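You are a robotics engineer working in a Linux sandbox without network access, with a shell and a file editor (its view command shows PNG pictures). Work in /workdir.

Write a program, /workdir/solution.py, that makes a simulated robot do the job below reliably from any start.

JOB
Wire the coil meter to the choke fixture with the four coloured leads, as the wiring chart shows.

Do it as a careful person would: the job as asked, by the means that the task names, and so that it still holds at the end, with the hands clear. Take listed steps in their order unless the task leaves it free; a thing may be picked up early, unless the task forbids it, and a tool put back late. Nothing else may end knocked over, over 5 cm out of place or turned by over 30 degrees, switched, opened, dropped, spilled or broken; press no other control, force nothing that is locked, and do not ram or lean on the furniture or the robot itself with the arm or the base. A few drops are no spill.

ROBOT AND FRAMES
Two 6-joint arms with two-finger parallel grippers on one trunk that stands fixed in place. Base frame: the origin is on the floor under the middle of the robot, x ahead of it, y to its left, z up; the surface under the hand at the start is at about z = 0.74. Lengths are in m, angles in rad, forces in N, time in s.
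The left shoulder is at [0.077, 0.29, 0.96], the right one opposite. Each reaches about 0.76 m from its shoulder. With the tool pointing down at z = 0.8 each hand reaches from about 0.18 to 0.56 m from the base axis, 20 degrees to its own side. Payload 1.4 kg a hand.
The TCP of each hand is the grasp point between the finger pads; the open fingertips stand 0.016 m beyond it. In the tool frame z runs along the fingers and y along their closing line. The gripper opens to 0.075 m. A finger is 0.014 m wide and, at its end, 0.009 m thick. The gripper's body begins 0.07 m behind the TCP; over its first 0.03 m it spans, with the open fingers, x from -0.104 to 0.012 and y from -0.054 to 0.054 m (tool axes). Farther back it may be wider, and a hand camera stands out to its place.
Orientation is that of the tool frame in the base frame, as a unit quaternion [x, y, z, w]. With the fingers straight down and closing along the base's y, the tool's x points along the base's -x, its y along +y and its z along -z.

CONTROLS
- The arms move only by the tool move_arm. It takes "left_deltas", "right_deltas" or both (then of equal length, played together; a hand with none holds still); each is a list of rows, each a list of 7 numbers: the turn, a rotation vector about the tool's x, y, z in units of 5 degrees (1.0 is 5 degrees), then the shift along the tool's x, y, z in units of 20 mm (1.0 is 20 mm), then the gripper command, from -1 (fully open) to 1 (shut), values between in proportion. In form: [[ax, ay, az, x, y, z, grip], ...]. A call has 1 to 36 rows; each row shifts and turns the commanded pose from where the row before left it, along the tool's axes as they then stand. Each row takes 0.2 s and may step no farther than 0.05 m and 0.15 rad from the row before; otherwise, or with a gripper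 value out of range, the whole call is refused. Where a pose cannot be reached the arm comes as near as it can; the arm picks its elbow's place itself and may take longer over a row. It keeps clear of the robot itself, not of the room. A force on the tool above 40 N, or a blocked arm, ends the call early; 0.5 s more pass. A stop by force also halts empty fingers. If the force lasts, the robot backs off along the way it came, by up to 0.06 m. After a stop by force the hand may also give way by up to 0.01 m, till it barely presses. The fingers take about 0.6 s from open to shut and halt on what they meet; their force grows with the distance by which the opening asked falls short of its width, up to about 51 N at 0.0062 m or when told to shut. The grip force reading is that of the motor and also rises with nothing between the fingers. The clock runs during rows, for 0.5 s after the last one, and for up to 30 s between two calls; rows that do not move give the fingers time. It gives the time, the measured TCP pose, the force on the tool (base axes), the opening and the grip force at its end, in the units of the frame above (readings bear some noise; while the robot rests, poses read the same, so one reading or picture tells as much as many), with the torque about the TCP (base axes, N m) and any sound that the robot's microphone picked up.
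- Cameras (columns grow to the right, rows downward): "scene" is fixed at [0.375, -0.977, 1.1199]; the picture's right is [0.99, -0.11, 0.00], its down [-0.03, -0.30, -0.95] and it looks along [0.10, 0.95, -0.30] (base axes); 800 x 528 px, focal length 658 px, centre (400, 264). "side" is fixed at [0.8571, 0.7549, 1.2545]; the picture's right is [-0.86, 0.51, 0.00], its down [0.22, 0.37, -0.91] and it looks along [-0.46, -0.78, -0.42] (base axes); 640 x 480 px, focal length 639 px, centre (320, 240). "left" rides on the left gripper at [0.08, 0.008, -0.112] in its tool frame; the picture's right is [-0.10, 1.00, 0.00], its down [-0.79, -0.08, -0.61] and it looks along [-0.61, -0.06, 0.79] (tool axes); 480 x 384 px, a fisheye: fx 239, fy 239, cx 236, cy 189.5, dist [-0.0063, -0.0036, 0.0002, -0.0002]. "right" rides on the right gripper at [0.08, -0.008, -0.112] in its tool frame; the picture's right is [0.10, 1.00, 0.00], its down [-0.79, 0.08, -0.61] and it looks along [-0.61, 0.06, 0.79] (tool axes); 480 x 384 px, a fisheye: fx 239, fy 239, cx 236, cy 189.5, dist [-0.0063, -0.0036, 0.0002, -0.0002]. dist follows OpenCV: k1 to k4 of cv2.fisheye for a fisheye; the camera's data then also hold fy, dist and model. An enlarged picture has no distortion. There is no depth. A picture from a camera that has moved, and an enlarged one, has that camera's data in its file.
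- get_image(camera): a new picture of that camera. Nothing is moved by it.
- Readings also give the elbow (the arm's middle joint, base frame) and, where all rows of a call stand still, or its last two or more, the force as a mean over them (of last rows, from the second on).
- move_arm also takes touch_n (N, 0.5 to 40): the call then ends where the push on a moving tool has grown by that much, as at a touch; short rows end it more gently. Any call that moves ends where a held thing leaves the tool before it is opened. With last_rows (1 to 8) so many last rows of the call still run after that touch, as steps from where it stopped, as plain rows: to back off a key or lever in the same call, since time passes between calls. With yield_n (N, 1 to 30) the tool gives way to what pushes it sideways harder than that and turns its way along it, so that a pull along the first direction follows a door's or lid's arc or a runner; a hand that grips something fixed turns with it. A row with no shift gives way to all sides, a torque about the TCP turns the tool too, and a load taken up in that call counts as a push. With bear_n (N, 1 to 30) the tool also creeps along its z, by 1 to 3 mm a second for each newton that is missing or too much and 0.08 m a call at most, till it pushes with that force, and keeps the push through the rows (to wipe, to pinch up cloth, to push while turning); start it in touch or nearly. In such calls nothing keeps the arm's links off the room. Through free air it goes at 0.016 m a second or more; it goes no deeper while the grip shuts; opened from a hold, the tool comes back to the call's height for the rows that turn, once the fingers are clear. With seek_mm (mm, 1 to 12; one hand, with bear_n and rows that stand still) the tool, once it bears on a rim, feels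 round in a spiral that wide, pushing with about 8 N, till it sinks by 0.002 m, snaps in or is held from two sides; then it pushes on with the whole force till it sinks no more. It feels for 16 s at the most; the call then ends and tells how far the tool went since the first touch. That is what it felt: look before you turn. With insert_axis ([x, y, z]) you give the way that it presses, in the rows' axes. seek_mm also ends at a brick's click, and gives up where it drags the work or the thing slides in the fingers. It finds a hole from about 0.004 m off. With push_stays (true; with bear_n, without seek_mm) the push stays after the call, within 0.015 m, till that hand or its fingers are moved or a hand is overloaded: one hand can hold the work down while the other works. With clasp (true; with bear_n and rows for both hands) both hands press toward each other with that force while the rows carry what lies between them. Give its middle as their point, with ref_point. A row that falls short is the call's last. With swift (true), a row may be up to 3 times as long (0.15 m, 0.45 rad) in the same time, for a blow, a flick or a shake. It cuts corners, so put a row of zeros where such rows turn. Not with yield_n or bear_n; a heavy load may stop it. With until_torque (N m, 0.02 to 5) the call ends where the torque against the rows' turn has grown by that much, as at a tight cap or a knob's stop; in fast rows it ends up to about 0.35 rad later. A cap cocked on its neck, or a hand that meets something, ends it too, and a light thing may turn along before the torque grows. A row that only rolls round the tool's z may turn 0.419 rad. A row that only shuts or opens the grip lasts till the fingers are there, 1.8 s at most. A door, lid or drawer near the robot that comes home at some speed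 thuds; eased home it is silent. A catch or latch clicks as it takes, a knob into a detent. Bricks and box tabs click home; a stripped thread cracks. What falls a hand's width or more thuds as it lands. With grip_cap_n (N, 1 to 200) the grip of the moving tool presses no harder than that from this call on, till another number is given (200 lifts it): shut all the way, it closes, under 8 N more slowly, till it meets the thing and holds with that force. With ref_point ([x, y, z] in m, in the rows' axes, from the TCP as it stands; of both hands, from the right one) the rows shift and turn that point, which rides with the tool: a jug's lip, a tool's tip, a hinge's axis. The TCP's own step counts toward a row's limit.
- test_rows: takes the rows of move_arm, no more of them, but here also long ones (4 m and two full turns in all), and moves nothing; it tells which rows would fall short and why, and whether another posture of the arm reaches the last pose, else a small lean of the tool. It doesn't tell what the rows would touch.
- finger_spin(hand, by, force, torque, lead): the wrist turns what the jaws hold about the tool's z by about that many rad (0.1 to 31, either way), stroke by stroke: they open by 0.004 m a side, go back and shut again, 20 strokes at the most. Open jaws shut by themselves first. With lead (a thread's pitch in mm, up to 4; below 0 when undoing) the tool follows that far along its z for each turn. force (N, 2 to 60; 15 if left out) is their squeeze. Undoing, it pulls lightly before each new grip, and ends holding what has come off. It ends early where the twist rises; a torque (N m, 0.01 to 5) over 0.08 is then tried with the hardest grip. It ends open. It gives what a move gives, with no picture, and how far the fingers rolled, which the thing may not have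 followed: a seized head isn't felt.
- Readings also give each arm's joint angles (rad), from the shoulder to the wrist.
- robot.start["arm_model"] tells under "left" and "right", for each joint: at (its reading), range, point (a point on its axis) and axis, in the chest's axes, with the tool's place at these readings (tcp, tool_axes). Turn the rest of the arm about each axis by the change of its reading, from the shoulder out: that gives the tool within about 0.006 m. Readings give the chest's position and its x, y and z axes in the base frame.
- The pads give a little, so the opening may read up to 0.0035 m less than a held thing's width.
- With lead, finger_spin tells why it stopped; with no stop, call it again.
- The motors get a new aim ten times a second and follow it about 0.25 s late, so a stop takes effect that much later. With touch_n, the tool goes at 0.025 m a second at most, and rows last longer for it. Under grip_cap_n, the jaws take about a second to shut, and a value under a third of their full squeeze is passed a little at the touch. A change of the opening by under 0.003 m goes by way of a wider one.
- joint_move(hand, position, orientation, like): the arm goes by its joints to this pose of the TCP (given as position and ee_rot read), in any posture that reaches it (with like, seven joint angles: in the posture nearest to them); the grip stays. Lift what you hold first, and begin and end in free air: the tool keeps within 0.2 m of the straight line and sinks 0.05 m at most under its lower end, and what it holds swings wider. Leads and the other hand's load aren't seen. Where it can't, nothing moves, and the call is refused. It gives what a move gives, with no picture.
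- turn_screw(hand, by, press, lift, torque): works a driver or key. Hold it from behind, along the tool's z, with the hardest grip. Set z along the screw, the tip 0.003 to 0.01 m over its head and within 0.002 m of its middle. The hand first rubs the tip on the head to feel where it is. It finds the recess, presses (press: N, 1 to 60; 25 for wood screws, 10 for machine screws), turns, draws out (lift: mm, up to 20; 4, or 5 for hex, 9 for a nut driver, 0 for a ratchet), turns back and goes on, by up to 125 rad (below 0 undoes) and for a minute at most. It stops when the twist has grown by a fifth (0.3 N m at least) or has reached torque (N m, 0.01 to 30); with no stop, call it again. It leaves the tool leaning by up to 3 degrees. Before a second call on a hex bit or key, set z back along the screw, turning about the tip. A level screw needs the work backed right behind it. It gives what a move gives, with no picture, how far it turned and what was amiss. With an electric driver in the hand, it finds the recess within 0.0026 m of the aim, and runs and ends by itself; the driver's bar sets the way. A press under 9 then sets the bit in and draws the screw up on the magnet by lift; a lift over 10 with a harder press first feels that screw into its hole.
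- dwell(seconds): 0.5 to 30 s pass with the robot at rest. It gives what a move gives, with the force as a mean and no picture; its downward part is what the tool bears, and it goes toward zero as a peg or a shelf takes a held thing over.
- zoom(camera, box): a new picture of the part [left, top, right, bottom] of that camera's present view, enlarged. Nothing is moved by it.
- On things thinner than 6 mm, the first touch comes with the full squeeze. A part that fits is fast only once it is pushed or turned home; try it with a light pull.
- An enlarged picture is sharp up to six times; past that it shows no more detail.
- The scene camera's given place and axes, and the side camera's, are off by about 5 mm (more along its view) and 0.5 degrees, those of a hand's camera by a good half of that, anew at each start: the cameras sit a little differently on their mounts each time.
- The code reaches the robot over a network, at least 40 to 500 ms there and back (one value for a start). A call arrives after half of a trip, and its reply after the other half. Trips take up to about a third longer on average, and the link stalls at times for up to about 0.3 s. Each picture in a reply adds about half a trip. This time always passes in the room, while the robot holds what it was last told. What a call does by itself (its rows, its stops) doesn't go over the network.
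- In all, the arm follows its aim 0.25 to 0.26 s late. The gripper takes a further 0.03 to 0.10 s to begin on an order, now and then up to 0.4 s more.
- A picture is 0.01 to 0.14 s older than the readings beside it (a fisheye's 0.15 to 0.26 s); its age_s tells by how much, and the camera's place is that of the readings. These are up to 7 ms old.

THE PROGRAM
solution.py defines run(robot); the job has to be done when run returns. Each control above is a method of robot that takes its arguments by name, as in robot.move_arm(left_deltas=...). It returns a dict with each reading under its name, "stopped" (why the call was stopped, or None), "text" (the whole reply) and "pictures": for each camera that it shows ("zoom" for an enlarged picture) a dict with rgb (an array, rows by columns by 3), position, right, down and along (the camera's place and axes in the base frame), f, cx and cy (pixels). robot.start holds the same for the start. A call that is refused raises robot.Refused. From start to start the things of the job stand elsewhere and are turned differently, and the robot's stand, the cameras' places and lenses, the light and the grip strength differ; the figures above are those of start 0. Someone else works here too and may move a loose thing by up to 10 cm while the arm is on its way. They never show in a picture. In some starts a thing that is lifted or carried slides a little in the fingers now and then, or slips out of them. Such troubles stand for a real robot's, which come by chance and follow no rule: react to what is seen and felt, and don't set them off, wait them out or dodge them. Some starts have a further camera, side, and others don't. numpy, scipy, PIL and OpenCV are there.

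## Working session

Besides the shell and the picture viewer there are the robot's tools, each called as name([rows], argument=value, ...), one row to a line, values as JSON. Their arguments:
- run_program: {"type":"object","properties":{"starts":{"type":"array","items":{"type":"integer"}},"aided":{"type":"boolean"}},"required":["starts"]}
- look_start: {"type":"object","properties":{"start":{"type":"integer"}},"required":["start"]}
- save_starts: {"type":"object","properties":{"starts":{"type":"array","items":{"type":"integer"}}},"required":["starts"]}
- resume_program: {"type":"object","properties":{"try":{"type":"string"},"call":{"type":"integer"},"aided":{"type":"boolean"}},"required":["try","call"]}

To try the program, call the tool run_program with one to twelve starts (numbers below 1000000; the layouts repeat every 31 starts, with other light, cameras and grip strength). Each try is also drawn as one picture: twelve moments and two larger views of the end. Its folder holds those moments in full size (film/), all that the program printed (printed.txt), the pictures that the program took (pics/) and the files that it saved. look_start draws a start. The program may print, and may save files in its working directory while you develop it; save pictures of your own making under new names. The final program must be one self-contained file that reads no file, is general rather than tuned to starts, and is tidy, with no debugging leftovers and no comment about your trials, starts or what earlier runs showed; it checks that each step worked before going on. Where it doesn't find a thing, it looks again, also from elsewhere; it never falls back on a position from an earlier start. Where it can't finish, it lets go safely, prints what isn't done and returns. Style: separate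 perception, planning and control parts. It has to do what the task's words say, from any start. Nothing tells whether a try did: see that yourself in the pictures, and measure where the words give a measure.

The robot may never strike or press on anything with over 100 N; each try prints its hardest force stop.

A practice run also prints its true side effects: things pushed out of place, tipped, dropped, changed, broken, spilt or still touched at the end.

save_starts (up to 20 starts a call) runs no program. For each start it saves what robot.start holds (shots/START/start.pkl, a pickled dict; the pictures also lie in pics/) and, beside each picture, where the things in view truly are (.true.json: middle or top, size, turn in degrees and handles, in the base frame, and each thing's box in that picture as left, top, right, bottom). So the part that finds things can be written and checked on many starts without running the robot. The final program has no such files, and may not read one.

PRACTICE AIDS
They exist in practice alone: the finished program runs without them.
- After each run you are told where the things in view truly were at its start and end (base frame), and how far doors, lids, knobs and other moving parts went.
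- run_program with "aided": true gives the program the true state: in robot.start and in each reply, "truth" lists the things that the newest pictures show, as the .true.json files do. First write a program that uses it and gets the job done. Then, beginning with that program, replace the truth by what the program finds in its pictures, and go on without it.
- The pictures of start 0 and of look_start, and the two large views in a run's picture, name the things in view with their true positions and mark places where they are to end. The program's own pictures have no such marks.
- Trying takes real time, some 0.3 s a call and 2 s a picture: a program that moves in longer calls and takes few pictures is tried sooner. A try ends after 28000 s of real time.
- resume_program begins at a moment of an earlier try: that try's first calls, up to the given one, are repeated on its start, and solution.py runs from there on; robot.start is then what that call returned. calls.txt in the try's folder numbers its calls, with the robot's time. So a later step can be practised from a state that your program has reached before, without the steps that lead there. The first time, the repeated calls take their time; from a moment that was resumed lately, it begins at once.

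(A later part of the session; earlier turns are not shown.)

```bash
cd /workdir/src; cat p20_panels.py p30_plugs.py
```

```text
# ======================================================================
# Perception: letters and digits
# ======================================================================

def glyph_shape(ink):
    blurred = cv2.GaussianBlur(np.asarray(ink, np.float32), (0, 0), 0.6).ravel()
    return unit(blurred - blurred.mean())


def font(*rows):
    return {name: glyph_shape([[".+#".index(c) for c in row.split()[i]] for row in rows])
            for i, name in enumerate("ABCDE12345")}


LABEL_FONT = font(
    "...##... ######.. ..+###+. #####+.. #######+ ..+##... .+####+. .+####+. ....##+. .######.",
    "..+##+.. #######. .######+ #######. #######+ +####... +######+ +######+ ...+##+. +##+++#.",
    "..####.. ##...+#+ +#+...## ##...##+ ##...... #+.##... ##+..+## +#+..### ...###+. +#+.....",
    "..#++#.. ##...+#+ ##...... ##....## ##...... ...##... .....+## .....+#+ ..##+#+. +#+.....",
    "..#+.#.. ##+++##. ##...... ##....## ##++.++. ...##... .....##+ ...+###. .+#.+#+. +######.",
    ".+#..#+. ######+. ##...... ##....## #######. ...##... ....###. ...+###. .+#.+#+. ###++###",
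    ".##++##. ##...+#+ ##...... ##....## ##+++++. ...##... ..+##+.. .....##+ ##..+#+. .....+##",
    ".######. ##....## ##....++ ##....## ##...... ...##... .+##.... .+....## ######## ......##",
    "+#+..+#+ ##....## +##...## ##...##+ ##...... ...##... +##..... ##+..+## ++++###+ ##+..+##",
    "##....## #######+ .######. #######. ######## +++####+ ######## +######+ .....#+. +######+",
    "##....## ######+. ..+###.. #####+.. ######## ######## ######## ..####+. .....#+. .+####..")
CHART_FONT = font(
    ".+####+. +#####+. .+####+. +#####+. +######+ ...+#### .+####+. .+####+. ...####. +######+",
    ".+####+. #######+ +######+ +######+ +######+ +####### +######+ +######+ ..#####. +######+",
    ".######. ###..##+ ###..### +##..### +###.... ######## ###+.### ###..### ..#####. +##.....",
    ".##+###. ###..##+ ###..### +##..### +###.... ...##### ###..### +++..### .+##+##. +#####+.",
    ".##++##. #######. ###..... +##..### +####++. ...##### ....+##+ ...+###+ .##++##. +######+",
    ".##++##. #######. ###..... +##..### +######+ ...##### ....###. ...####. .##.+##. +##..###",
    "+##+.##+ ###..##+ ###..... +##..### +###+... ...##### ..+###.. .....### +##.+##. .....###",
    "+###+##+ ###..### ###..### +##..### +###.... ...##### .+###... ###..### ###+###+ ###..###",
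    "+######+ ###..##+ ###..### +##+.### +###.... ...##### .###.... ###..### ######## ###.+###",
    "###..### #######+ +######+ +######+ +######+ ...##### ######## +######+ ....###. +######+",
    "+#+..+## +#####+. .+####+. +#####+. +######+ ...##### ######## .+####+. ....+##. .+####+.")


def read_glyph(patch, shapes, names):
    """Likeness, from -1 to 1, of the dark mark amid a light upright patch to each name."""
    dark, light = np.percentile(patch, [3, 85])
    ink = np.clip((light - patch) / max(light - dark, 1.0), 0, 1).astype(np.float32)
    count, _, stats, middles = cv2.connectedComponentsWithStats(np.uint8(ink > 0.45))
    if count < 2 or dark > 0.8 * light:
        return np.zeros(len(names))
    off_centre = np.linalg.norm(middles[1:] / patch.shape[::-1] - 0.5, axis=1)
    left, top, width, height, _ = stats[1 + np.argmax(stats[1:, 4] * np.exp(-12 * off_centre ** 2))]
    mark = cv2.resize(ink[top:top + height, left:left + width], (8, 11),
                      interpolation=cv2.INTER_AREA)
    return np.array([glyph_shape(mark) @ shapes[name] for name in names])


# ======================================================================
# Perception: the meter and the fixture
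# ======================================================================

BENCH = 0.74
SOCKET_PITCH = 0.036
LABEL_X, LABEL_HALF = -0.025, 0.009
BOX_FRONT, BOX_BACK, BOX_HALF = -0.0375, 0.1075, 0.098

# A box's frame: origin in the middle socket, x to its back, y to its left, z up.
# plate is the depth of its name plate's middle; parts are (low, high) corners of what stands on it.
BoxKind = namedtuple("BoxKind", "name sockets top plate parts")
METER = BoxKind("meter", "ABCDE", BENCH + 0.048, 0.023,
                (((0.0675, -BOX_HALF, 0), (BOX_BACK, BOX_HALF, 0.06)),))
FIXTURE = BoxKind("fixture", "12345", BENCH + 0.034, 0.016,
                  (((0.04, -0.072, 0), (0.1, 0.072, 0.03)),))
KINDS = (METER, FIXTURE)


def socket_place(index):
    return np.array([0.0, (2 - index) * SOCKET_PITCH, 0.0])


def panel_edges():
    """Edges of the labels and socket rings: points, tangents, and the way to the light side."""
    edges = []
    for index in range(5):
        socket = socket_place(index)
        for out in map(bearing, np.arange(4) * np.pi / 2):
            along = np.cross(UP, out)
            edges += [(socket + [LABEL_X, 0, 0] + LABEL_HALF * out + s * along, along, -out)
                      for s in np.linspace(-0.0065, 0.0065, 6)]
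        for radius, side, count in ((0.0085, 1, 24), (0.00525, -1, 12)):
            edges += [(socket + radius * out, np.cross(UP, out), side * out)
                      for out in map(bearing, np.arange(count) * 2 * np.pi / count)]
    return np.array(edges).transpose(1, 0, 2)


def plate_edges(kind):
    """Edges of the name plate on a box's front, in the same form."""
    middle, left = np.array([BOX_FRONT, 0, -kind.plate]), np.array([0.0, 1.0, 0.0])
    edges = [(middle + s * left + side * 0.008 * UP, left, -side * UP)
             for side in (-1, 1) for s in np.linspace(-0.05, 0.05, 20)]
    edges += [(middle + side * 0.055 * left + s * UP, UP, -side * left)
              for side in (-1, 1) for s in np.linspace(-0.005, 0.005, 6)]
    return np.array(edges).transpose(1, 0, 2)


PANEL_EDGES = panel_edges()
BOX_EDGES = {kind: np.concatenate([PANEL_EDGES, plate_edges(kind)], axis=1) for kind in KINDS}
BoxSighting = namedtuple("BoxSighting", "pose met doubt")


def edge_directions(image):
    """Unit gradients of an image, faded out where it is flat."""
    smooth = cv2.GaussianBlur(image, (0, 0), 0.8)
    slopes = np.dstack([cv2.Sobel(smooth, cv2.CV_32F, 1, 0), cv2.Sobel(smooth, cv2.CV_32F, 0, 1)])
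    return slopes / (np.linalg.norm(slopes, axis=2, keepdims=True) + 30)


def match_edges(directions, pixels, normals):
    """How well a pattern of edges fits at each place of its origin."""
    corner = np.minimum(np.floor(pixels.min(axis=0)), 0).astype(int)
    cells = np.round(pixels - corner).astype(int)
    pattern = np.zeros((*(np.maximum(cells.max(axis=0), -corner)[::-1] + 1), 2), np.float32)
    np.add.at(pattern, (cells[:, 1], cells[:, 0]), normals / len(cells))
    return sum(cv2.filter2D(directions[..., k], -1, pattern[..., k], anchor=tuple(map(int, -corner)),
                            borderType=cv2.BORDER_CONSTANT) for k in (0, 1))


def panel_guesses(view, kind):
    """Likely poses of rows of five sockets anywhere in a view from above."""
    plan = Plan(view, kind.top, 0.0016)
    directions = edge_directions(plan.of(view.green)) * plan.valid[..., None]
    points, _, rising = np.split(PANEL_EDGES, 5, axis=1)[2]
    best, trials = np.zeros(plan.valid.shape, np.float32), np.zeros((*plan.valid.shape, 2))
    for rough in np.radians(np.arange(-48, 49, 12)):
        turn = rotation(rough * UP)
        single = match_edges(directions, (points @ turn.T)[:, :2] / plan.cell,
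                             (rising @ turn.T)[:, :2])
        single = 0.1 * (single + cv2.dilate(single, np.ones((3, 3))))
        for yaw in rough + np.radians([-4.5, -1.5, 1.5, 4.5]):
            for scale in (0.88, 0.92, 0.96, 1.0, 1.04, 1.08, 1.13):
                step = bearing(yaw + np.pi / 2)[1::-1] * SOCKET_PITCH * scale / plan.cell
                score = sum(np.roll(single, np.round(k * step).astype(int), (0, 1))
                            for k in range(-2, 3))
                trials[score > best] = yaw, scale
                best = np.maximum(best, score)
    for cell in peaks(best, 0.03 / plan.cell, 0.2)[:5]:
        yaw, scale = trials[cell]
        yield Pose(view.pose.p + (plan.points[cell] - view.pose.p) / scale, rotation(yaw * UP))


def align_box(view, kind, guess, reach):
    """Shift a box's expected pose across the view, by up to reach, to where its edges are."""
    points, tangents, rising = BOX_EDGES[kind]
    pixels, normals = edge_normals(view, guess.apply(points), tangents @ guess.R.T,
                                   rising @ guess.R.T)
    shown = view.shows(pixels, -40)
    if shown.sum() < 30:
        return guess
    shrink = min(1.0, 1500 / view.scale_at(guess.p))
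    directions = edge_directions(cv2.resize(view.green, None, fx=shrink, fy=shrink,
                                            interpolation=cv2.INTER_AREA))
    middle = np.clip(np.round(pixels[shown].mean(axis=0)), 0, view.size - 1)
    rows, columns = np.indices(directions.shape[:2])
    distance = np.hypot(columns / shrink - middle[0], rows / shrink - middle[1])
    favour = 1 - 0.3 * (distance / (reach * view.scale_at(guess.p))) ** 4
    best, result = 0, guess
    for roll in np.radians([0, -1.5, 1.5, -3, 3]):
        turn = rotation(roll * UP)[:2, :2]
        for scale in (1.0, 0.97, 1.03):
            spread = (pixels[shown] - middle) @ turn.T * scale
            score = np.maximum(match_edges(directions, spread * shrink, normals[shown]), 0) * favour
            if score.max() > best:
                best = score.max()
                place = (np.array(np.unravel_index(score.argmax(), score.shape)[::-1]) + 0.5)
                rays = view.rays(spread + place / shrink - 0.5)
                swing = Rotation.align_vectors(rays, view.rays(pixels[shown]))[0].as_matrix()
                result = guess.turned(swing, view.pose.p)
                result.p = view.pose.p + (result.p - view.pose.p) / scale
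    return result


def fit_box(view, kind, guess):
    """Fit a box to the edges of a view; met counts the edge points that were found."""
    points, tangents, rising = BOX_EDGES[kind]

    def outline(pose):
        eye = pose.local(view.pose.p)
        faces = np.where(points[:, 2] < 0, eye[0] < BOX_FRONT - 0.03, eye[2] > 0.004)
        return pose.apply(points), tangents @ pose.R.T, rising @ pose.R.T, faces.astype(float)

    coarse = np.clip(0.003 * view.scale_at(guess.p), 2.5, 6)
    fit = fit_outline(view, view.green, outline, guess, [0.02] * 3 + [0.08] * 3,
                      [coarse, coarse, 0.75 * coarse, 2, 2, 1.5, 1.5], 4)
    return BoxSighting(fit.pose, int(fit.met.sum()), fit.doubt)


def labels_agree(view, kind, pose):
    """How many labels read as they should, less those that read as another one."""
    across, down = np.meshgrid(*[np.linspace(0.008, -0.008, 48)] * 2)
    label = np.stack([down + LABEL_X, across, 0 * down], axis=-1)
    votes = 0
    for index in range(5):
        pixels = view.project(pose.apply(label + socket_place(index)))
        if view.shows(pixels).all():
            likeness = read_glyph(sample(view.green, pixels), LABEL_FONT, kind.sockets)
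            if likeness.max() > 0.6:
                votes += 1 if likeness.argmax() == index else -1
    return votes


def kind_by_colour(view, pose):
    """The meter is teal and much darker than its labels; the fixture is light grey."""
    between = [socket_place(k + 0.5) + [x, 0, 0] for k in range(4) for x in (-0.025, -0.01, 0.005)]
    body = np.median(sample(view.rgb, view.project(pose.apply([between])))[0], axis=0)
    return METER if body[0] < 0.72 * body[1] else FIXTURE


def find_box(view, kind):
    """Search a whole view from above for a box; it may be out by a socket or two."""
    found = [fit_box(view, kind, guess) for guess in panel_guesses(view, kind)
             if kind_by_colour(view, guess) is kind]
    return max((seen for seen in found if seen.met > 150), key=lambda seen: seen.met, default=None)


def measure_box(view, kind, guess, reach):
    """Fit a box near its expected pose, with the labels telling which socket is which."""
    first = fit_box(view, kind, align_box(view, kind, guess, reach))
    for shift in (0, 1, -1, 2, -2):
        pose = first.pose @ Pose([0, shift * SOCKET_PITCH, 0])
        if first.met > 60 and labels_agree(view, kind, pose) >= 1:
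            return fit_box(view, kind, pose) if shift else first
    return None


# ======================================================================
# Perception: the fingers
# ======================================================================

# A finger's outline as its camera sees it: tool x, distance out from the pad, tool z.
FINGER_CORNERS = 1e-3 * np.array([[7.6, 15.95, -36.2], [5.9, 7.47, -11.35], [6.2, 2.58, 14.8],
                                  [6.2, 0, 14.8], [-6.7, 0, 14.8], [-28, 0, -15.2]])
FINGERTIP, FINGER_HALF = 0.0148, 0.0065
Fingers = namedtuple("Fingers", "pose width")


def finger_profile(z):
    """How thick a finger is, and how far back along the tool's x it reaches, at the tool's z."""
    return (np.interp(z, [-0.036, -0.011, FINGERTIP], [0.016, 0.0076, 0.0026]),
            np.interp(z, [-0.054, -0.015, FINGERTIP], [-0.095, -0.028, -FINGER_HALF]))


def behind_fingers(fingers, eye, points, margin=0.0008):
    lines = points[:, None] + np.linspace(0, 0.045, 31)[:, None] * unit(eye - points)[:, None]
    x, y, z = np.moveaxis(fingers.pose.local(lines), -1, 0)
    out, (thick, rear) = np.abs(y) - fingers.width / 2, finger_profile(z)
    return np.any((out > -margin) & (out < thick + margin) & (x > rear - margin)
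                  & (x < FINGER_HALF + margin) & (z < FINGERTIP + margin), axis=1)


def finger_edges(opening):
    edges = []
    for side in (-1, 1):
        corners = (FINGER_CORNERS + [0, opening / 2, 0]) * [1, side, 1]
        for k, count, out in ((0, 16, (0, side, 0)), (1, 16, (0, side, 0)), (2, 3, (0, 0, 1)),
                              (4, 16, (0, -side, 0))):
            run = corners[k + 1] - corners[k]
            edges += [(corners[k] + share * run, unit(run), out)
                      for share in np.linspace(0, 1, count + 4)[2:-2]]
    return np.array(edges).transpose(1, 0, 2)


def locate_camera(view, opening):
    """Where a hand camera truly sits, from its view of the fingers (all in the tool frame)."""
    points, tangents, rising = finger_edges(opening)
    image = 50 * np.log(view.rgb.max(axis=2) + 15)
    _, normals = edge_normals(view, points, tangents, rising)
    ahead, sideways = unit(-view.pose.p), np.array([0.0, 1.0, 0.0])
    grid = np.stack(np.meshgrid(np.arange(-18, 19, 2), *[np.arange(-12, 13)] * 2), axis=-1)
    shifts = 1e-3 * grid.reshape(-1, 3) @ [ahead, np.cross(ahead, sideways), sideways]
    pixels = view.project(points + shifts[:, None])
    smooth = cv2.GaussianBlur(image, (0, 0), 1.5)
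    contrast = sample(smooth, pixels + 2.5 * normals) - sample(smooth, pixels - 2.5 * normals)
    guess = Pose(shifts[np.clip(contrast, -20, 20).mean(axis=1).argmax()])
    fit = fit_outline(view, image,
                      lambda pose: (pose.apply(points), tangents, rising, np.ones(len(points))),
                      guess, [0.01] * 3 + [1e-5] * 3, [4, 3, 2, 1.5], 4)
    return view.pose.p - fit.pose.p if fit.met.mean() > 0.55 else None


# ======================================================================
# Perception: the plugs
# ======================================================================

# A plug's frame: origin amid its body, z along the pin, y level or along the closing line.
PLUG_RADIUS, PLUG_HALF, SLEEVE_LENGTH, PIN_LENGTH = 0.0065, 0.015, 0.01, 0.014
COLOURS = ("red", "yellow", "blue", "green")

# What is known of a plug: its pose, the covariance of three shifts and three turns along its
# own axes, and the share of its outline that was last seen.
Track = namedtuple("Track", "pose doubt seen")


def expected(pose, shifts, turns):
    """A track from a pose and the doubt in it: three shifts, and the turns about x and y."""
    return Track(pose, np.diag(np.r_[shifts, turns, 1e-3] ** 2), 0.0)


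def widened(track, shifts, turns):
    return track._replace(doubt=track.doubt + expected(track.pose, shifts, turns).doubt)


def tint(rgb, colour):
    """How strongly pixels have a lead's colour: about 50 on the lead, under 10 elsewhere."""
    r, g, b = np.moveaxis(rgb, -1, 0)
    excess = {"red": r - np.maximum(g, b) - 1.5 * np.maximum(g - b, 0),
              "yellow": np.minimum(r, g) - b - np.abs(r - g),
              "blue": b - np.maximum(r, g),
              "green": 1.3 * (g - np.maximum(r, b))}[colour]
    return (100 * np.maximum(excess, 0) / (np.maximum(np.maximum(r, g), b) + 15)).astype(np.float32)


def coloured(rgb, colour):
    """From 0 to 1: whether pixels belong to a lead of this colour."""
    return np.clip((tint(rgb, colour) - 12) / 16, 0, 1)


def lying_plug(place, pin_heading, pitch=0.0):
    """The pose of a plug on its side, with x upwards and the pin raised by pitch."""
    pin = bearing(pin_heading)
    return Pose(place, np.column_stack([UP, np.cross(pin, UP), pin]) @ rotation([0, pitch, 0]))


def levelled(plug):
    return lying_plug(plug.p, heading(plug.R[:, 2]))


def upright_plug(socket, azimuth, gap):
    """The pose of a plug whose body is by gap over a socket, with x against the azimuth."""
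    back = -bearing(azimuth)
    return Pose(socket + (gap + PLUG_HALF) * UP, np.column_stack([back, np.cross(-UP, back), -UP]))


def tip_of(plug):
    return plug.apply([0, 0, PLUG_HALF + PIN_LENGTH])


def plug_edges():
    """A plug's outline as seen from its x side: points, tangents and the way into the plug."""
    edges = []
    for across in np.array([[0, -1.0, 0], [0, 1.0, 0]]):
        edges += [(PLUG_RADIUS * across + z * UP, UP, -across)
                  for z in np.linspace(-0.9, 0.9, 20) * PLUG_HALF]
        edges += [(across * (0.004 - 0.0012 * share) - (PLUG_HALF + share * SLEEVE_LENGTH) * UP,
                   UP, -across) for share in np.linspace(0.25, 0.85, 6)]
        for end, shares in ((1, np.linspace(0.42, 0.8, 7)), (-1, np.linspace(0.68, 0.8, 4))):
            for share in shares:
                out = share * across + [np.sqrt(1 - share ** 2), 0, 0]
                edges.append((0.92 * PLUG_RADIUS * out + end * PLUG_HALF * UP, np.cross(UP, out),
                              -end * UP))
    return np.array(edges).transpose(1, 0, 2)


PLUG_EDGES = plug_edges()


def plug_outline(eye, pose, fingers):
    """A plug's outline from an eye; parts hidden by its body or the fingers weigh nothing."""
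    x, y, z = pose.local(eye)
    edges = PLUG_EDGES.copy()
    along = edges[0, :, 2]
    edges[:, along * z > 0, 0] *= -1
    beyond = (-along - PLUG_HALF) * np.hypot(x, y)
    shown = (beyond <= 0) | (beyond > 0.95 * PLUG_RADIUS * abs(z))
    points, tangents, rising = edges @ (pose.R @ rotation(np.arctan2(y, x) * UP)).T
    if fingers is not None:
        shown &= ~behind_fingers(fingers, eye, points + pose.p)
    return points + pose.p, tangents, rising, shown.astype(float)


def likely_turns(view, track):
    """Turns about a plug's x and y that its doubt allows and that look different, with their cost."""
    pose, spread = track.pose, np.sqrt(np.diag(track.doubt)[3:5])
    ranges = [0.1 * np.arange(-n, n + 1) for n in np.minimum(30 * spread, [31, 13]).astype(int)]
    turns = np.array(list(itertools.product(*ranges)))
    costs = np.sum((turns / spread) ** 2, axis=1)
    turns, costs = turns[np.argsort(costs)], np.sort(costs)
    axes = pose.R @ Rotation.from_euler("XY", turns).as_matrix()
    looks = (view.project(pose.p + 0.02 * axes[..., 2]) - view.project(pose.p)) / view.scale_at(pose.p)
    _, firsts = np.unique(np.round(looks / 0.0018), axis=0, return_index=True)
    return [(axes[k], costs[k]) for k in firsts if costs[k] < 10]


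def search_plug(view, image, track, fingers):
    """The pose within a track's doubt at which a plug's outline fits the image best.

    Colour behind the tail, and none before the pin, tell the two ends apart.
    """
    pose, scale = track.pose, view.scale_at(track.pose.p)
    middle, cell = view.project(pose.p), max(scale / 900, 1)
    slopes = (view.project(pose.apply(1e-4 * np.eye(3))) - middle).T / 1e-4
    spread = slopes @ track.doubt[:3, :3] @ slopes.T + cell ** 2 * np.eye(2)
    reach, size = int(3 * np.sqrt(spread.diagonal().max()) / cell), int(0.05 * scale / cell)
    grid = cell * np.stack(np.meshgrid(*[np.arange(-reach - size, reach + size + 1)] * 2), axis=-1)
    patch = sample(cv2.GaussianBlur(image, (0, 0), 0.4 * cell), middle + grid)
    layers = np.array([*np.moveaxis(edge_directions(patch), -1, 0), np.clip(patch / 40, 0, 1)])
    windows = np.lib.stride_tricks.sliding_window_view(layers, (2 * reach + 1,) * 2, axis=(1, 2))
    offsets = grid[size:-size, size:-size]
    far = np.sum(offsets @ np.linalg.inv(spread) * offsets, axis=-1)
    penalty = np.float32(0.008 * far + (far > 10))
    marks = np.outer([-1, 1], np.linspace(0.024, 0.033, 4)).ravel()

    def gather(layer, pixels, weights):
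        cells = np.clip(np.round((pixels - middle) / cell).astype(int) + size, 0, 2 * size)
        return np.tensordot(np.float32(weights), windows[layer, cells[:, 1], cells[:, 0]], 1)

    best, result = 0.2, None
    for axes, cost in likely_turns(view, track):
        points, tangents, rising, shown = plug_outline(view.pose.p, Pose(pose.p, axes), fingers)
        if shown.sum() < 16:
            continue
        pixels, normals = edge_normals(view, points, tangents, rising)
        score = (sum(gather(k, pixels, normals[:, k] * shown / shown.sum()) for k in (0, 1))
                 + gather(2, view.project(pose.p + np.outer(marks, axes[:, 2])), -0.04 * np.sign(marks))
                 - penalty - 0.008 * cost)
        if score.max() > best:
            best, offset = score.max(), offsets.reshape(-1, 2)[score.argmax()]
            shift = track.doubt[:3, :3] @ slopes.T @ np.linalg.solve(spread, offset)
            result = Pose(pose.apply(shift), axes)
    return result


def sight_plug(view, colour, track, fingers=None, least=0.55):
    """A track improved by what a view shows; None if less than least of the outline is there."""
    image = np.minimum(tint(view.rgb, colour), 60)
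    guess = search_plug(view, image, track, fingers)
    if guess is None:
        return None
    wide = max(2.5, 0.0018 * view.scale_at(guess.p))
    loose = np.clip(np.sqrt(np.diag(track.doubt)), [0.001] * 3 + [0.03, 0.03, 0], [0.01] * 3 + [0.2] * 3)
    fit = fit_outline(view, image, lambda pose: plug_outline(view.pose.p, pose, fingers), guess, loose,
                      [wide, 0.7 * wide, max(0.4 * wide, 2.2), 2.2], 2.0)
    seen = fit.met.sum() / max(plug_outline(view.pose.p, fit.pose, fingers)[3].sum(), 20)

    ray = fit.pose.local(view.pose.p)
    across = unit(np.cross(ray, UP))
    noise = 4 * fit.doubt + np.diag([0.0003] * 3 + [0.012] * 3) ** 2
    noise[:3, :3] += 0.03 ** 2 * np.outer(ray, ray)
    noise[3:, 3:] += 0.25 ** 2 * np.outer(across, across)
    change = np.eye(6)
    change[:3, :3] = fit.pose.R.T @ track.pose.R
    doubt = change @ track.doubt @ change.T
    x, y, z = track.pose.R.T @ fit.pose.R[:, 2]
    miss = np.r_[(fit.pose.p - track.pose.p) @ fit.pose.R, np.arctan2(-y, z), np.arcsin(x), 0]
    kept = noise @ np.linalg.inv(doubt + noise)
    back = -kept @ miss
    note("sight", colour, seen, int(fit.met.sum()), miss * [1e3, 1e3, 1e3, 57.3, 57.3, 0], back * [1e3, 1e3, 1e3, 57.3, 57.3, 0])  # DEV
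    if seen < least:
        return None
    return Track(fit.pose @ Pose(back[:3], rotation(back[3:])), kept @ doubt, seen)


def thick_spots(view, colour):
    """Rays to where a view from above shows a lead's colour as thick as a plug, thickest first."""
    plan = Plan(view, BENCH + PLUG_RADIUS, 0.0016)
    mask = plan.of(coloured(view.rgb, colour)) * plan.valid
    narrow, wide = (cv2.GaussianBlur(mask, (0, 0), blur / plan.cell) for blur in (0.005, 0.016))
    cells = peaks(np.where(wide < 0.6, narrow + 0.3 * wide, 0), 0.01 / plan.cell, 0.55)
    return [unit(plan.points[cell] - view.pose.p) for cell in cells[:8]]


def plug_near(view, colour, place, depth_doubt, pitch_doubt, least):
    """The plug, lying any way round, whose middle a view shows at about this place; or None."""
    prior = expected(lying_plug(place, 0), [0.003] * 3, [3, pitch_doubt])
    ray = unit(prior.pose.local(view.pose.p))
    prior.doubt[:3, :3] += depth_doubt ** 2 * np.outer(ray, ray)
    return sight_plug(view, colour, prior, least=least)


def cable_points(view, colour):
    """Where a view from above shows a lead, as points on the bench."""
    mask = coloured(view.rgb, colour) > 0.8
    points = view.on_level(np.argwhere(mask)[:, ::-1], BENCH)
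    return 0.004 * np.unique(np.round(points / 0.004), axis=0)


def standing_gap(view, colour, socket, fingers=None):
    """How far the body of the plug in a socket is above the panel; None if there is none."""
    plug = upright_plug(socket, heading(socket - view.pose.p), 0.003)
    track = sight_plug(view, colour, expected(plug, [0.0004, 0.0008, 0.004], [0.02, 0.02]), fingers, 0.45)
    return None if track is None else track.pose.p[2] - PLUG_HALF - socket[2]


def distinct(tracks):
    """The tracks that are not None, and of those that show the same plug only the first."""
    kept = []
    for track in filter(None, tracks):
        if all(np.linalg.norm(track.pose.p - other.pose.p) > 0.011 for other in kept):
            kept.append(track)
    return kept
```

```bash
cd /workdir/src; cat p45_estimate.py p50_room.py p55_grips.py
```

```text
# ======================================================================
# Perception: where the hands and the boxes truly are
# ======================================================================

class Estimate:
    """A Kalman filter for the offset in each joint's reading and for the place of each box.

    The boxes stand level and at known heights, so every sighting of one also tells how the
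    hand that saw it is truly placed.
    """

    SLOTS = {"left": np.arange(0, 6), "right": np.arange(6, 12),
             METER: np.arange(12, 15), FIXTURE: np.arange(15, 18)}

    def __init__(self):
        self.state, self.doubt, self.found = np.zeros(18), np.eye(18), set()

    def add_arm(self, side, chain, reading):
        shift = chain.jacobian(reading, chain.pose(reading).p)[:3]
        self.doubt[np.ix_(*[self.SLOTS[side]] * 2)] = np.linalg.inv(
            np.eye(6) / 0.05 ** 2 + shift.T @ shift / 0.008 ** 2)

    def offsets(self, side):
        return self.state[self.SLOTS[side]]

    def box(self, kind):
        x, y, yaw = self.state[self.SLOTS[kind]]
        return Pose([x, y, kind.top], rotation(yaw * UP))

    def observe(self, side, chain, reading, kind, sighting):
        """Take in a sighting, given in the tool frame; False if it cannot be true."""
        arm, box = self.SLOTS[side], self.SLOTS[kind]
        for moved in (False, True)[kind not in self.found:]:
            prior, doubt = self.state.copy(), self.doubt.copy()
            doubt[arm, arm] += 0.001 ** 2
            doubt[box, box] += np.array([0.0004, 0.0004, 0.003]) ** 2
            if moved:
                seen = chain.pose(reading + prior[arm]) @ sighting.pose
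                prior[box] = *seen.p[:2], heading(seen.R[:, 0])
                doubt[box], doubt[:, box] = 0, 0
                doubt[box, box] = 1
            state = prior
            for _ in range(3):
                seen = chain.pose(reading + state[arm]) @ sighting.pose
                x, y, yaw = state[box]
                miss = np.r_[[x, y, kind.top] - seen.p, rotation_vector(rotation(yaw * UP) @ seen.R.T)]
                slopes = np.zeros((6, 18))
                slopes[:, arm] = chain.jacobian(reading + state[arm], seen.p)
                slopes[[0, 1, 5], box] = -1
                axes = np.kron(np.eye(2), seen.R)
                noise = (9 * axes @ sighting.doubt @ axes.T + np.diag([0.0007] * 3 + [0.004] * 3) ** 2
                         + 0.002 ** 2 * slopes[:, arm] @ slopes[:, arm].T)
                surprise = miss + slopes @ (state - prior)
                weight = np.linalg.inv(slopes @ doubt @ slopes.T + noise)
                gain = doubt @ slopes.T @ weight
                state = prior + gain @ surprise
            note("observe", side, kind.name, moved, sighting.met, miss * 1e3, surprise @ weight @ surprise, state[arm] * 57.3, state[box])  # DEV
            if surprise @ weight @ surprise < 35:
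                self.state, self.doubt = state, doubt - gain @ slopes @ doubt
                self.found.add(kind)
                return True
        return False


# ======================================================================
# Planning: room for the hands
# ======================================================================

Block = namedtuple("Block", "pose low high")


def tool_axes(azimuth, tilt):
    """Fingers down and leaning by tilt towards the azimuth, with the camera behind them."""
    return rotation(azimuth * UP) @ rotation([0, -tilt, 0]) @ np.diag([-1.0, 1.0, -1.0])


def hand_shape(opening):
    """Balls that fill out a hand: x, y, z in the tool frame, and radius."""
    balls = []
    for z, rear in np.linspace((FINGERTIP, -FINGER_HALF), (-0.054, -0.095), 11):
        half = finger_profile(z)[0] / 2
        balls += [(x, side * (opening / 2 + half), z - half / 2, half) for side in (-1, 1)
                  for x in np.linspace(rear + half, FINGER_HALF, 2 + int(-rear / 0.012))]
    balls += [(x, y, -0.085, 0.022) for x in np.linspace(-0.09, 0, 4)
              for y in np.linspace(-0.04, 0.04, 4)]
    balls += [(-0.044, 0, z, 0.04) for z in (-0.12, -0.15, -0.18)]
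    balls += [(x, 0, -0.134, 0.016) for x in (0.02, 0.045, 0.07)] + [(0.096, 0, -0.131, 0.024)]
    return np.array(balls)


class Room:
    """What the hands have to keep clear of: trunk, bench, boxes, plugs and the bench's back."""

    TRUNK = Block(Pose(np.zeros(3)), (-1, -0.42, 0), (0.14, 0.42, 0.89))
    TABLE = Block(Pose(np.zeros(3)), (-1, -2, 0), (2, 2, BENCH - 0.006))
    UNEXPLORED = Block(Pose(np.zeros(3)), (0.3, -2, 0), (2, 2, BENCH + 0.11))

    def __init__(self, boxes, standing=(), lying=(), cables=()):
        self.boxes = [Block(pose, low, high) for kind, pose in boxes.items() for low, high in
                      (((BOX_FRONT, -BOX_HALF, BENCH - kind.top), (BOX_BACK, BOX_HALF, 0)),
                       *kind.parts)]
        back = boxes[METER].p[0] + BOX_BACK + 0.025 if METER in boxes else 0.55
        self.back = Block(Pose([back, 0, BENCH], rotation([0, 0.45, 0])), (0, -2, -1), (1, 2, 1))
        size = np.array([PLUG_RADIUS, PLUG_RADIUS, PLUG_HALF])
        self.standing = [Block(pose, -size - 0.015 * UP, size) for pose in standing]
        self.lying = [Block(pose, -size, size) for pose in lying]
        self.cables = np.reshape(cables, (-1, 3))
        self.blocks = [self.TRUNK, self.TABLE, self.back, *self.boxes, *self.standing]
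        if len(boxes) < len(KINDS):
            self.blocks.append(self.UNEXPLORED)

    @staticmethod
    def distances(points, blocks):
        """From each point to the nearest block; negative inside one."""
        nearest = np.full(len(points), np.inf)
        for pose, low, high in blocks:
            local = pose.local(points)
            out = np.maximum(low - local, local - high)
            nearest = np.minimum(nearest, np.linalg.norm(np.maximum(out, 0), axis=1)
                                 + np.minimum(out.max(axis=1), 0))
        return nearest

    def clearance(self, tool, opening, blocks=None):
        """How far a hand is from touching anything."""
        balls = hand_shape(round(opening, 3))
        return float(np.min(self.distances(tool.apply(balls[:, :3]), self.blocks if blocks is None else blocks)
                            - balls[:, 3]))

    def in_sight(self, eye, point, margin=0.0):
        line = np.linspace(point, point + 0.2 * unit(eye - point), 60)
        return self.distances(line, [self.back, *self.boxes, *self.standing]).min() > margin

    def resting_place(self, eye, ray):
        """Where a plug seen along a ray would lie; None if that is no place for a loose plug."""
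        line = np.linspace(eye, eye + ray * (BENCH + PLUG_RADIUS - eye[2]) / ray[2], 200)
        on_box = np.flatnonzero(self.distances(line - PLUG_RADIUS * UP, self.boxes) < 0)
        line = line[:on_box[0] + 1] if len(on_box) else line
        return line[-1] if self.distances(line, [self.TRUNK, self.back]).min() > 0 else None

    def cables_at(self, plug, before, behind, beside):
        """Whether a cable lies within a rectangle around a lying plug."""
        _, y, z = plug.local(self.cables).T
        return bool(np.any((np.abs(y) < beside) & (z < before) & (z > -behind)))


class Arm:
    """An arm as the planner sees it, in true joint angles."""

    ELBOW = (0.5, 2.95)

    def __init__(self, side, chain, estimate):
        self.side, self.chain, self.estimate = side, chain, estimate

    @property
    def offsets(self):
        return self.estimate.offsets(self.side)

    def limits(self, margin):
        low = self.chain.limits[:, 0] + np.maximum(self.offsets, 0)
        high = self.chain.limits[:, 1] + np.minimum(self.offsets, 0)
        low[2], high[2] = self.ELBOW
        return low + margin, high - margin

    def nearest(self, pose, margin=0.03):
        return np.clip(self.chain.angles(pose), *self.limits(margin))

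    def reaches(self, pose, margin=0.05):
        q, (low, high) = self.chain.angles(pose), self.limits(margin)
        return bool(np.all((low <= q) & (q <= high)))

    def outward(self, point):
        """The heading from the shoulder to a point."""
        return heading(point - self.chain.points[0])

    def line(self, start, goal):
        """Joint angles along the straight way between two poses."""
        distance, angle = start.gap(goal)
        count = 1 + int(max(distance / 0.03, angle / 0.12))
        return [self.nearest(start.towards(goal, (k + 1) / count)) for k in range(count)]

    def raised(self, pose, opening, floor):
        """Joint angles above a pose with all of the hand over a floor, and leaning less."""
        balls = hand_shape(round(opening, 3))
        lean, q = pose.R[:, 2], self.nearest(pose)
        tilt = angle_between(lean, -UP)
        eased = pose.turned(rotation(unit(np.cross(lean, -UP)) * max(tilt - 0.6, 0)), pose.p)
        for _ in range(4):
            short = floor - np.min(self.chain.pose(q).apply(balls[:, :3])[:, 2] - balls[:, 3])
            if short > 0.004:
                eased = eased.shifted(short * UP)
                q = self.nearest(eased)
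        return q

    def route(self, room, start, goal, opening, lowest):
        """Joint angles that lead over everything, and at least as high as lowest, to the goal."""
        best, widest = None, -np.inf
        for floor in np.arange(lowest, BENCH + 0.24, 0.03):
            up, down = (self.raised(pose, opening, floor) for pose in (start, goal))
            count = 2 + int(np.abs(down - up).max() / 0.08)
            margin = min(room.clearance(self.chain.pose(q), opening)
                         for q in np.linspace(up, down, count))
            if margin > widest:
                best, widest = (up, down), margin
            if margin > 0.03:
                break
        up, down = best
        return [*self.line(start, self.chain.pose(up)), down, *self.line(self.chain.pose(down), goal)]

    def viewpoint(self, room, target, distance, tilts=(10, 20, 30, 0, 40), swing=0.0):
        """A pose from which the hand's camera sees a target clear of the fingers."""
        sight, camera = unit(np.array([-0.3, 0, 0.95])), np.array([0.08, 0, -0.112])
        for back in (0, -0.04, 0.04, 0.08):
            for tilt in np.radians(tilts):
                for share in (0.5, 0, 1):
                    axes = tool_axes(share * self.outward(target) + swing, tilt)
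                    pose = Pose(target - axes @ (camera + (distance + back) * sight), axes)
                    if self.reaches(pose) and room.clearance(pose, 0.075) > 0.03:
                        return pose
        return None

    def watching_poses(self, room, socket, azimuth):
        """Poses, high on this arm's side, from which to watch the other hand at a socket."""
        side, camera = np.sign(self.chain.points[0, 1]), np.array([0.08, 0, -0.112])
        for askew, distance in itertools.product((15, 30, 0, -15, 42, -30), (0.4, 0.46, 0.52)):
            facing = azimuth - side * np.radians(90 - askew)
            eye = socket - distance * bearing(facing) + 0.26 * UP
            if not all(room.in_sight(eye, socket + up * UP, 0.005) for up in (0.015, 0.03)):
                continue
            poses = (Pose(eye - axes @ camera, axes) for axes in (
                tool_axes(facing + side * ahead, tilt) for ahead in (0.5, 0.25, 0) for tilt in (0.7, 0.85)))
            yield from itertools.islice((pose for pose in poses if self.reaches(pose)
                                         and room.clearance(pose, 0.075) > 0.05), 1)


# ======================================================================
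# Planning: taking, turning over and plugging in
# ======================================================================
# A lying plug is taken with the fingers leaning towards its pin, so that a quarter turn of the
# wrist stands it upright. That grip pushes it in until it stands by itself; a steeper grip then
# presses it home. A plug that cannot be taken that way is first moved to where it can.

TIP_MARGIN = 0.0013
FIRST_STOP, SEATED_GAP = 0.004, 0.0018
STAND_FORCE, HOME_FORCE = 5.5, 18.0
CAGE_OPENING, PASSING_OPENING = 0.016, 0.026
JOINT_STIFFNESS = np.array([80.0, 80.0, 80.0, 10.0, 10.0, 10.0])

Grip = namedtuple("Grip", "tilt reversed")
PLUGGING_GRIP = Grip(np.radians(-32), False)
DRAWING_GRIPS = [Grip(np.radians(tilt), False) for tilt in (24, 12, 34, 0, -12)]
MOVING_GRIPS = [Grip(np.radians(tilt), reverse) for reverse in (False, True)
                for tilt in (0, 12, -12, 24, 34)]
Bench = namedtuple("Bench", "front right left")

# An arm takes a tracked plug with a grip. If spot is given it lays the plug there, and either
# changes to the plugging grip (regrip) or leaves it to be taken anew.
Pick = namedtuple("Pick", "arm track grip spot regrip")


def grip_pose(plug, grip, lift=0.0):
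    """The tool's pose on a lying plug, with the fingertips by lift above what it lies on."""
    axes = tool_axes(heading(plug.R[:, 2]) + (0 if grip.reversed else np.pi), grip.tilt)
    height = lift + TIP_MARGIN + FINGER_HALF * abs(np.sin(grip.tilt))
    return Pose(plug.p + (height - PLUG_RADIUS) * UP - FINGERTIP * axes[:, 2], axes)


def held_pose(grip):
    """Where a plug sits in the hand with a grip."""
    plug = lying_plug(np.zeros(3), 0)
    return grip_pose(plug, grip).inverse() @ plug


def loaded(arm, q, point, force):
    """How much farther the soft joints have to be sent to push with a force at a point."""
    return arm.chain.jacobian(q, point)[:3].T @ force / JOINT_STIFFNESS


def can_press(arm, room, tool, socket, force):
    """Whether the arm reaches a pose, and the farther pose that makes it push, with room to spare."""
    if not arm.reaches(tool) or room.clearance(tool, PASSING_OPENING) < 0.002:
        return False
    q = arm.chain.angles(tool)
    farther = arm.chain.pose(q + loaded(arm, q, socket, -force * UP))
    return arm.reaches(farther, 0.02) and room.clearance(farther, 0.013, [Room.TRUNK]) > 0.008


def homing_pose(arm, room, socket, azimuth):
    """The steepest grip on a standing plug that can press it home."""
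    for tilt in np.radians([20, 26, 32, 38, 44]):
        axes = tool_axes(azimuth, tilt)
        tool = Pose(socket + (FIRST_STOP + PLUG_HALF - 0.001) * UP - FINGERTIP * axes[:, 2], axes)
        if can_press(arm, room, tool, socket, HOME_FORCE):
            return tool
    return None


def plugging_azimuth(arm, room, box, socket, held=held_pose(PLUGGING_GRIP)):
    """The direction from which an arm best brings a plug to a socket; None if it cannot."""
    square, outward = heading(box.R[:, 0]), arm.outward(socket)
    for azimuth in sorted(square + np.radians(np.arange(-50, 51, 5)),
                          key=lambda a: (a - square) ** 2 + 0.6 * (a - outward) ** 2):
        tool = upright_plug(socket, azimuth, FIRST_STOP) @ held.inverse()
        if (can_press(arm, room, tool, socket, STAND_FORCE)
                and arm.reaches(tool.shifted(0.04 * UP)) and homing_pose(arm, room, socket, azimuth)):
            return azimuth
    return None


def can_take(arm, room, plug, grip, slack=0.0):
    """Whether an arm can set its fingers round a plug; slack is room to spare."""
    tool = grip_pose(plug, grip, 0.008)
    others = [block for block in room.lying if np.linalg.norm(block.pose.p - plug.p) > 0.01]
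    return (all(arm.reaches(tool.shifted(up * UP), 0.03 + 5 * slack) for up in (-0.008, 0.02))
            and room.clearance(tool, 0.024, [room.TRUNK, room.back, *room.boxes, *room.standing])
            > 0.003 + slack
            and (not others or room.clearance(grip_pose(plug, grip), 0.018, others) > 0.5 * slack))


def laying_spots(room, plug, socket, mate, bench):
    """Free places on the bench for a plug: those clear of cables first, and the nearest first."""
    others = [block for block in room.lying if np.linalg.norm(block.pose.p - plug.p) > 0.01]
    x, y, turn = (v.ravel() for v in np.meshgrid(np.arange(bench.front + 0.04, 0.48, 0.015),
                                                 np.arange(bench.right, bench.left, 0.03),
                                                 np.radians(np.arange(-75, 76, 15))))
    places = np.column_stack([x, y, np.full(len(x), BENCH + PLUG_RADIUS)])
    pins = -np.column_stack([np.cos(turn), np.sin(turn), 0 * turn])
    free = np.all([room.distances(places + along * pins, others + room.boxes) > 0.03
                   for along in (0.025, -0.015)], axis=0)
    if mate is not None:
        free &= np.linalg.norm(places - mate, axis=1) < 0.36
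    costs = (np.linalg.norm(places - plug.p, axis=1) + 0.4 * np.linalg.norm(places - socket, axis=1)
             + 0.05 * np.abs(turn) + 0.07 * np.arccos(np.clip(pins @ plug.R[:, 2], -1, 1)))
    crossed = []
    for k in np.flatnonzero(free)[np.argsort(costs[free])]:
        spot = lying_plug(places[k], np.pi + turn[k])
        if room.cables_at(spot, 0.035, 0.04, 0.025):
            crossed.append(spot)
        else:
            yield spot
    yield from crossed


def possible_picks(arms, pluggers, room, tracks, socket, mate, bench):
    """Ways to get one of some plugs ready for a socket, the most direct first."""
    tracks = sorted(tracks, key=lambda track: np.linalg.norm(track.pose.p - socket))
    for track, arm in itertools.product(tracks, pluggers):
        plug = levelled(track.pose)
        if (plug.p[2] < BENCH + 0.015 and not room.cables_at(plug, 0.012, 0.03, 0.018)
                and can_take(arm, room, plug, PLUGGING_GRIP, 0.002)):
            yield Pick(arm, track, PLUGGING_GRIP, None, False)
    for regrip, track in itertools.product((True, False), tracks):
        plug = levelled(track.pose)
        holds = [(arm, grip) for grip in MOVING_GRIPS for arm in (pluggers if regrip else arms)
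                 if not (regrip and grip.reversed) and can_take(arm, room, plug, grip, 0.002)]
        for spot in laying_spots(room, plug, socket, mate, bench):
            if not holds:
                break
            takers = [arm for arm in pluggers
                      if can_take(arm, room, spot, PLUGGING_GRIP, 0.006 if regrip else 0.015)]
            for arm, grip in list(holds):
                if (arm in takers if regrip else takers) and can_take(arm, room, spot, grip, 0.005):
                    holds.remove((arm, grip))
                    yield Pick(arm, track, grip, spot, regrip)


def run_in(arm, room, tool, direction):
    """Poses by which a hand sinks to a pose along a direction, so that a cable trails behind."""
    for run in (0.09, 0.06, 0.03, 0):
        way = [tool.shifted(up * UP - share * run * direction)
               for share, up in ((1, 0.045), (0.5, 0.018), (0, 0.008))]
        if all(arm.reaches(pose, 0.02) and room.clearance(pose, 0.013) > 0.008 for pose in way[:2]):
            break
    return way


def drawing_pose(arm, room, box, mate):
    """A pose up and out from a box's outer front corner, towards which a lead is drawn from under it."""
    side = np.sign(arm.chain.points[0, 1])
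    corner = box.apply([BOX_FRONT, side * BOX_HALF, BENCH - box.p[2]])
    for length, rise, turn, tilt, askew in itertools.product(
            (0.47, 0.4, 0.33), np.radians([45, 38, 30]), np.radians([115, 100, 130]),
            np.radians([15, 25, 35]), np.radians([0, 20, 40, 60])):
        place = corner + length * (np.cos(rise) * bearing(side * turn) + np.sin(rise) * UP)
        pose = Pose(place, tool_axes(side * (turn + askew - np.pi), tilt))
        if (arm.reaches(pose) and room.clearance(pose, 0.013) > 0.04
                and (mate is None or np.linalg.norm(place - mate) < 0.45)):
            return pose
    return None


def squared(held):
    """A plug's pose in the hand once the closing fingers have squared it up between them."""
    pin = unit(held.R[:, 2] * [1, 0, 1])
    return Pose(held.p * [1, 0, 1], turn_onto(held.R[:, 2], pin) @ held.R)
```

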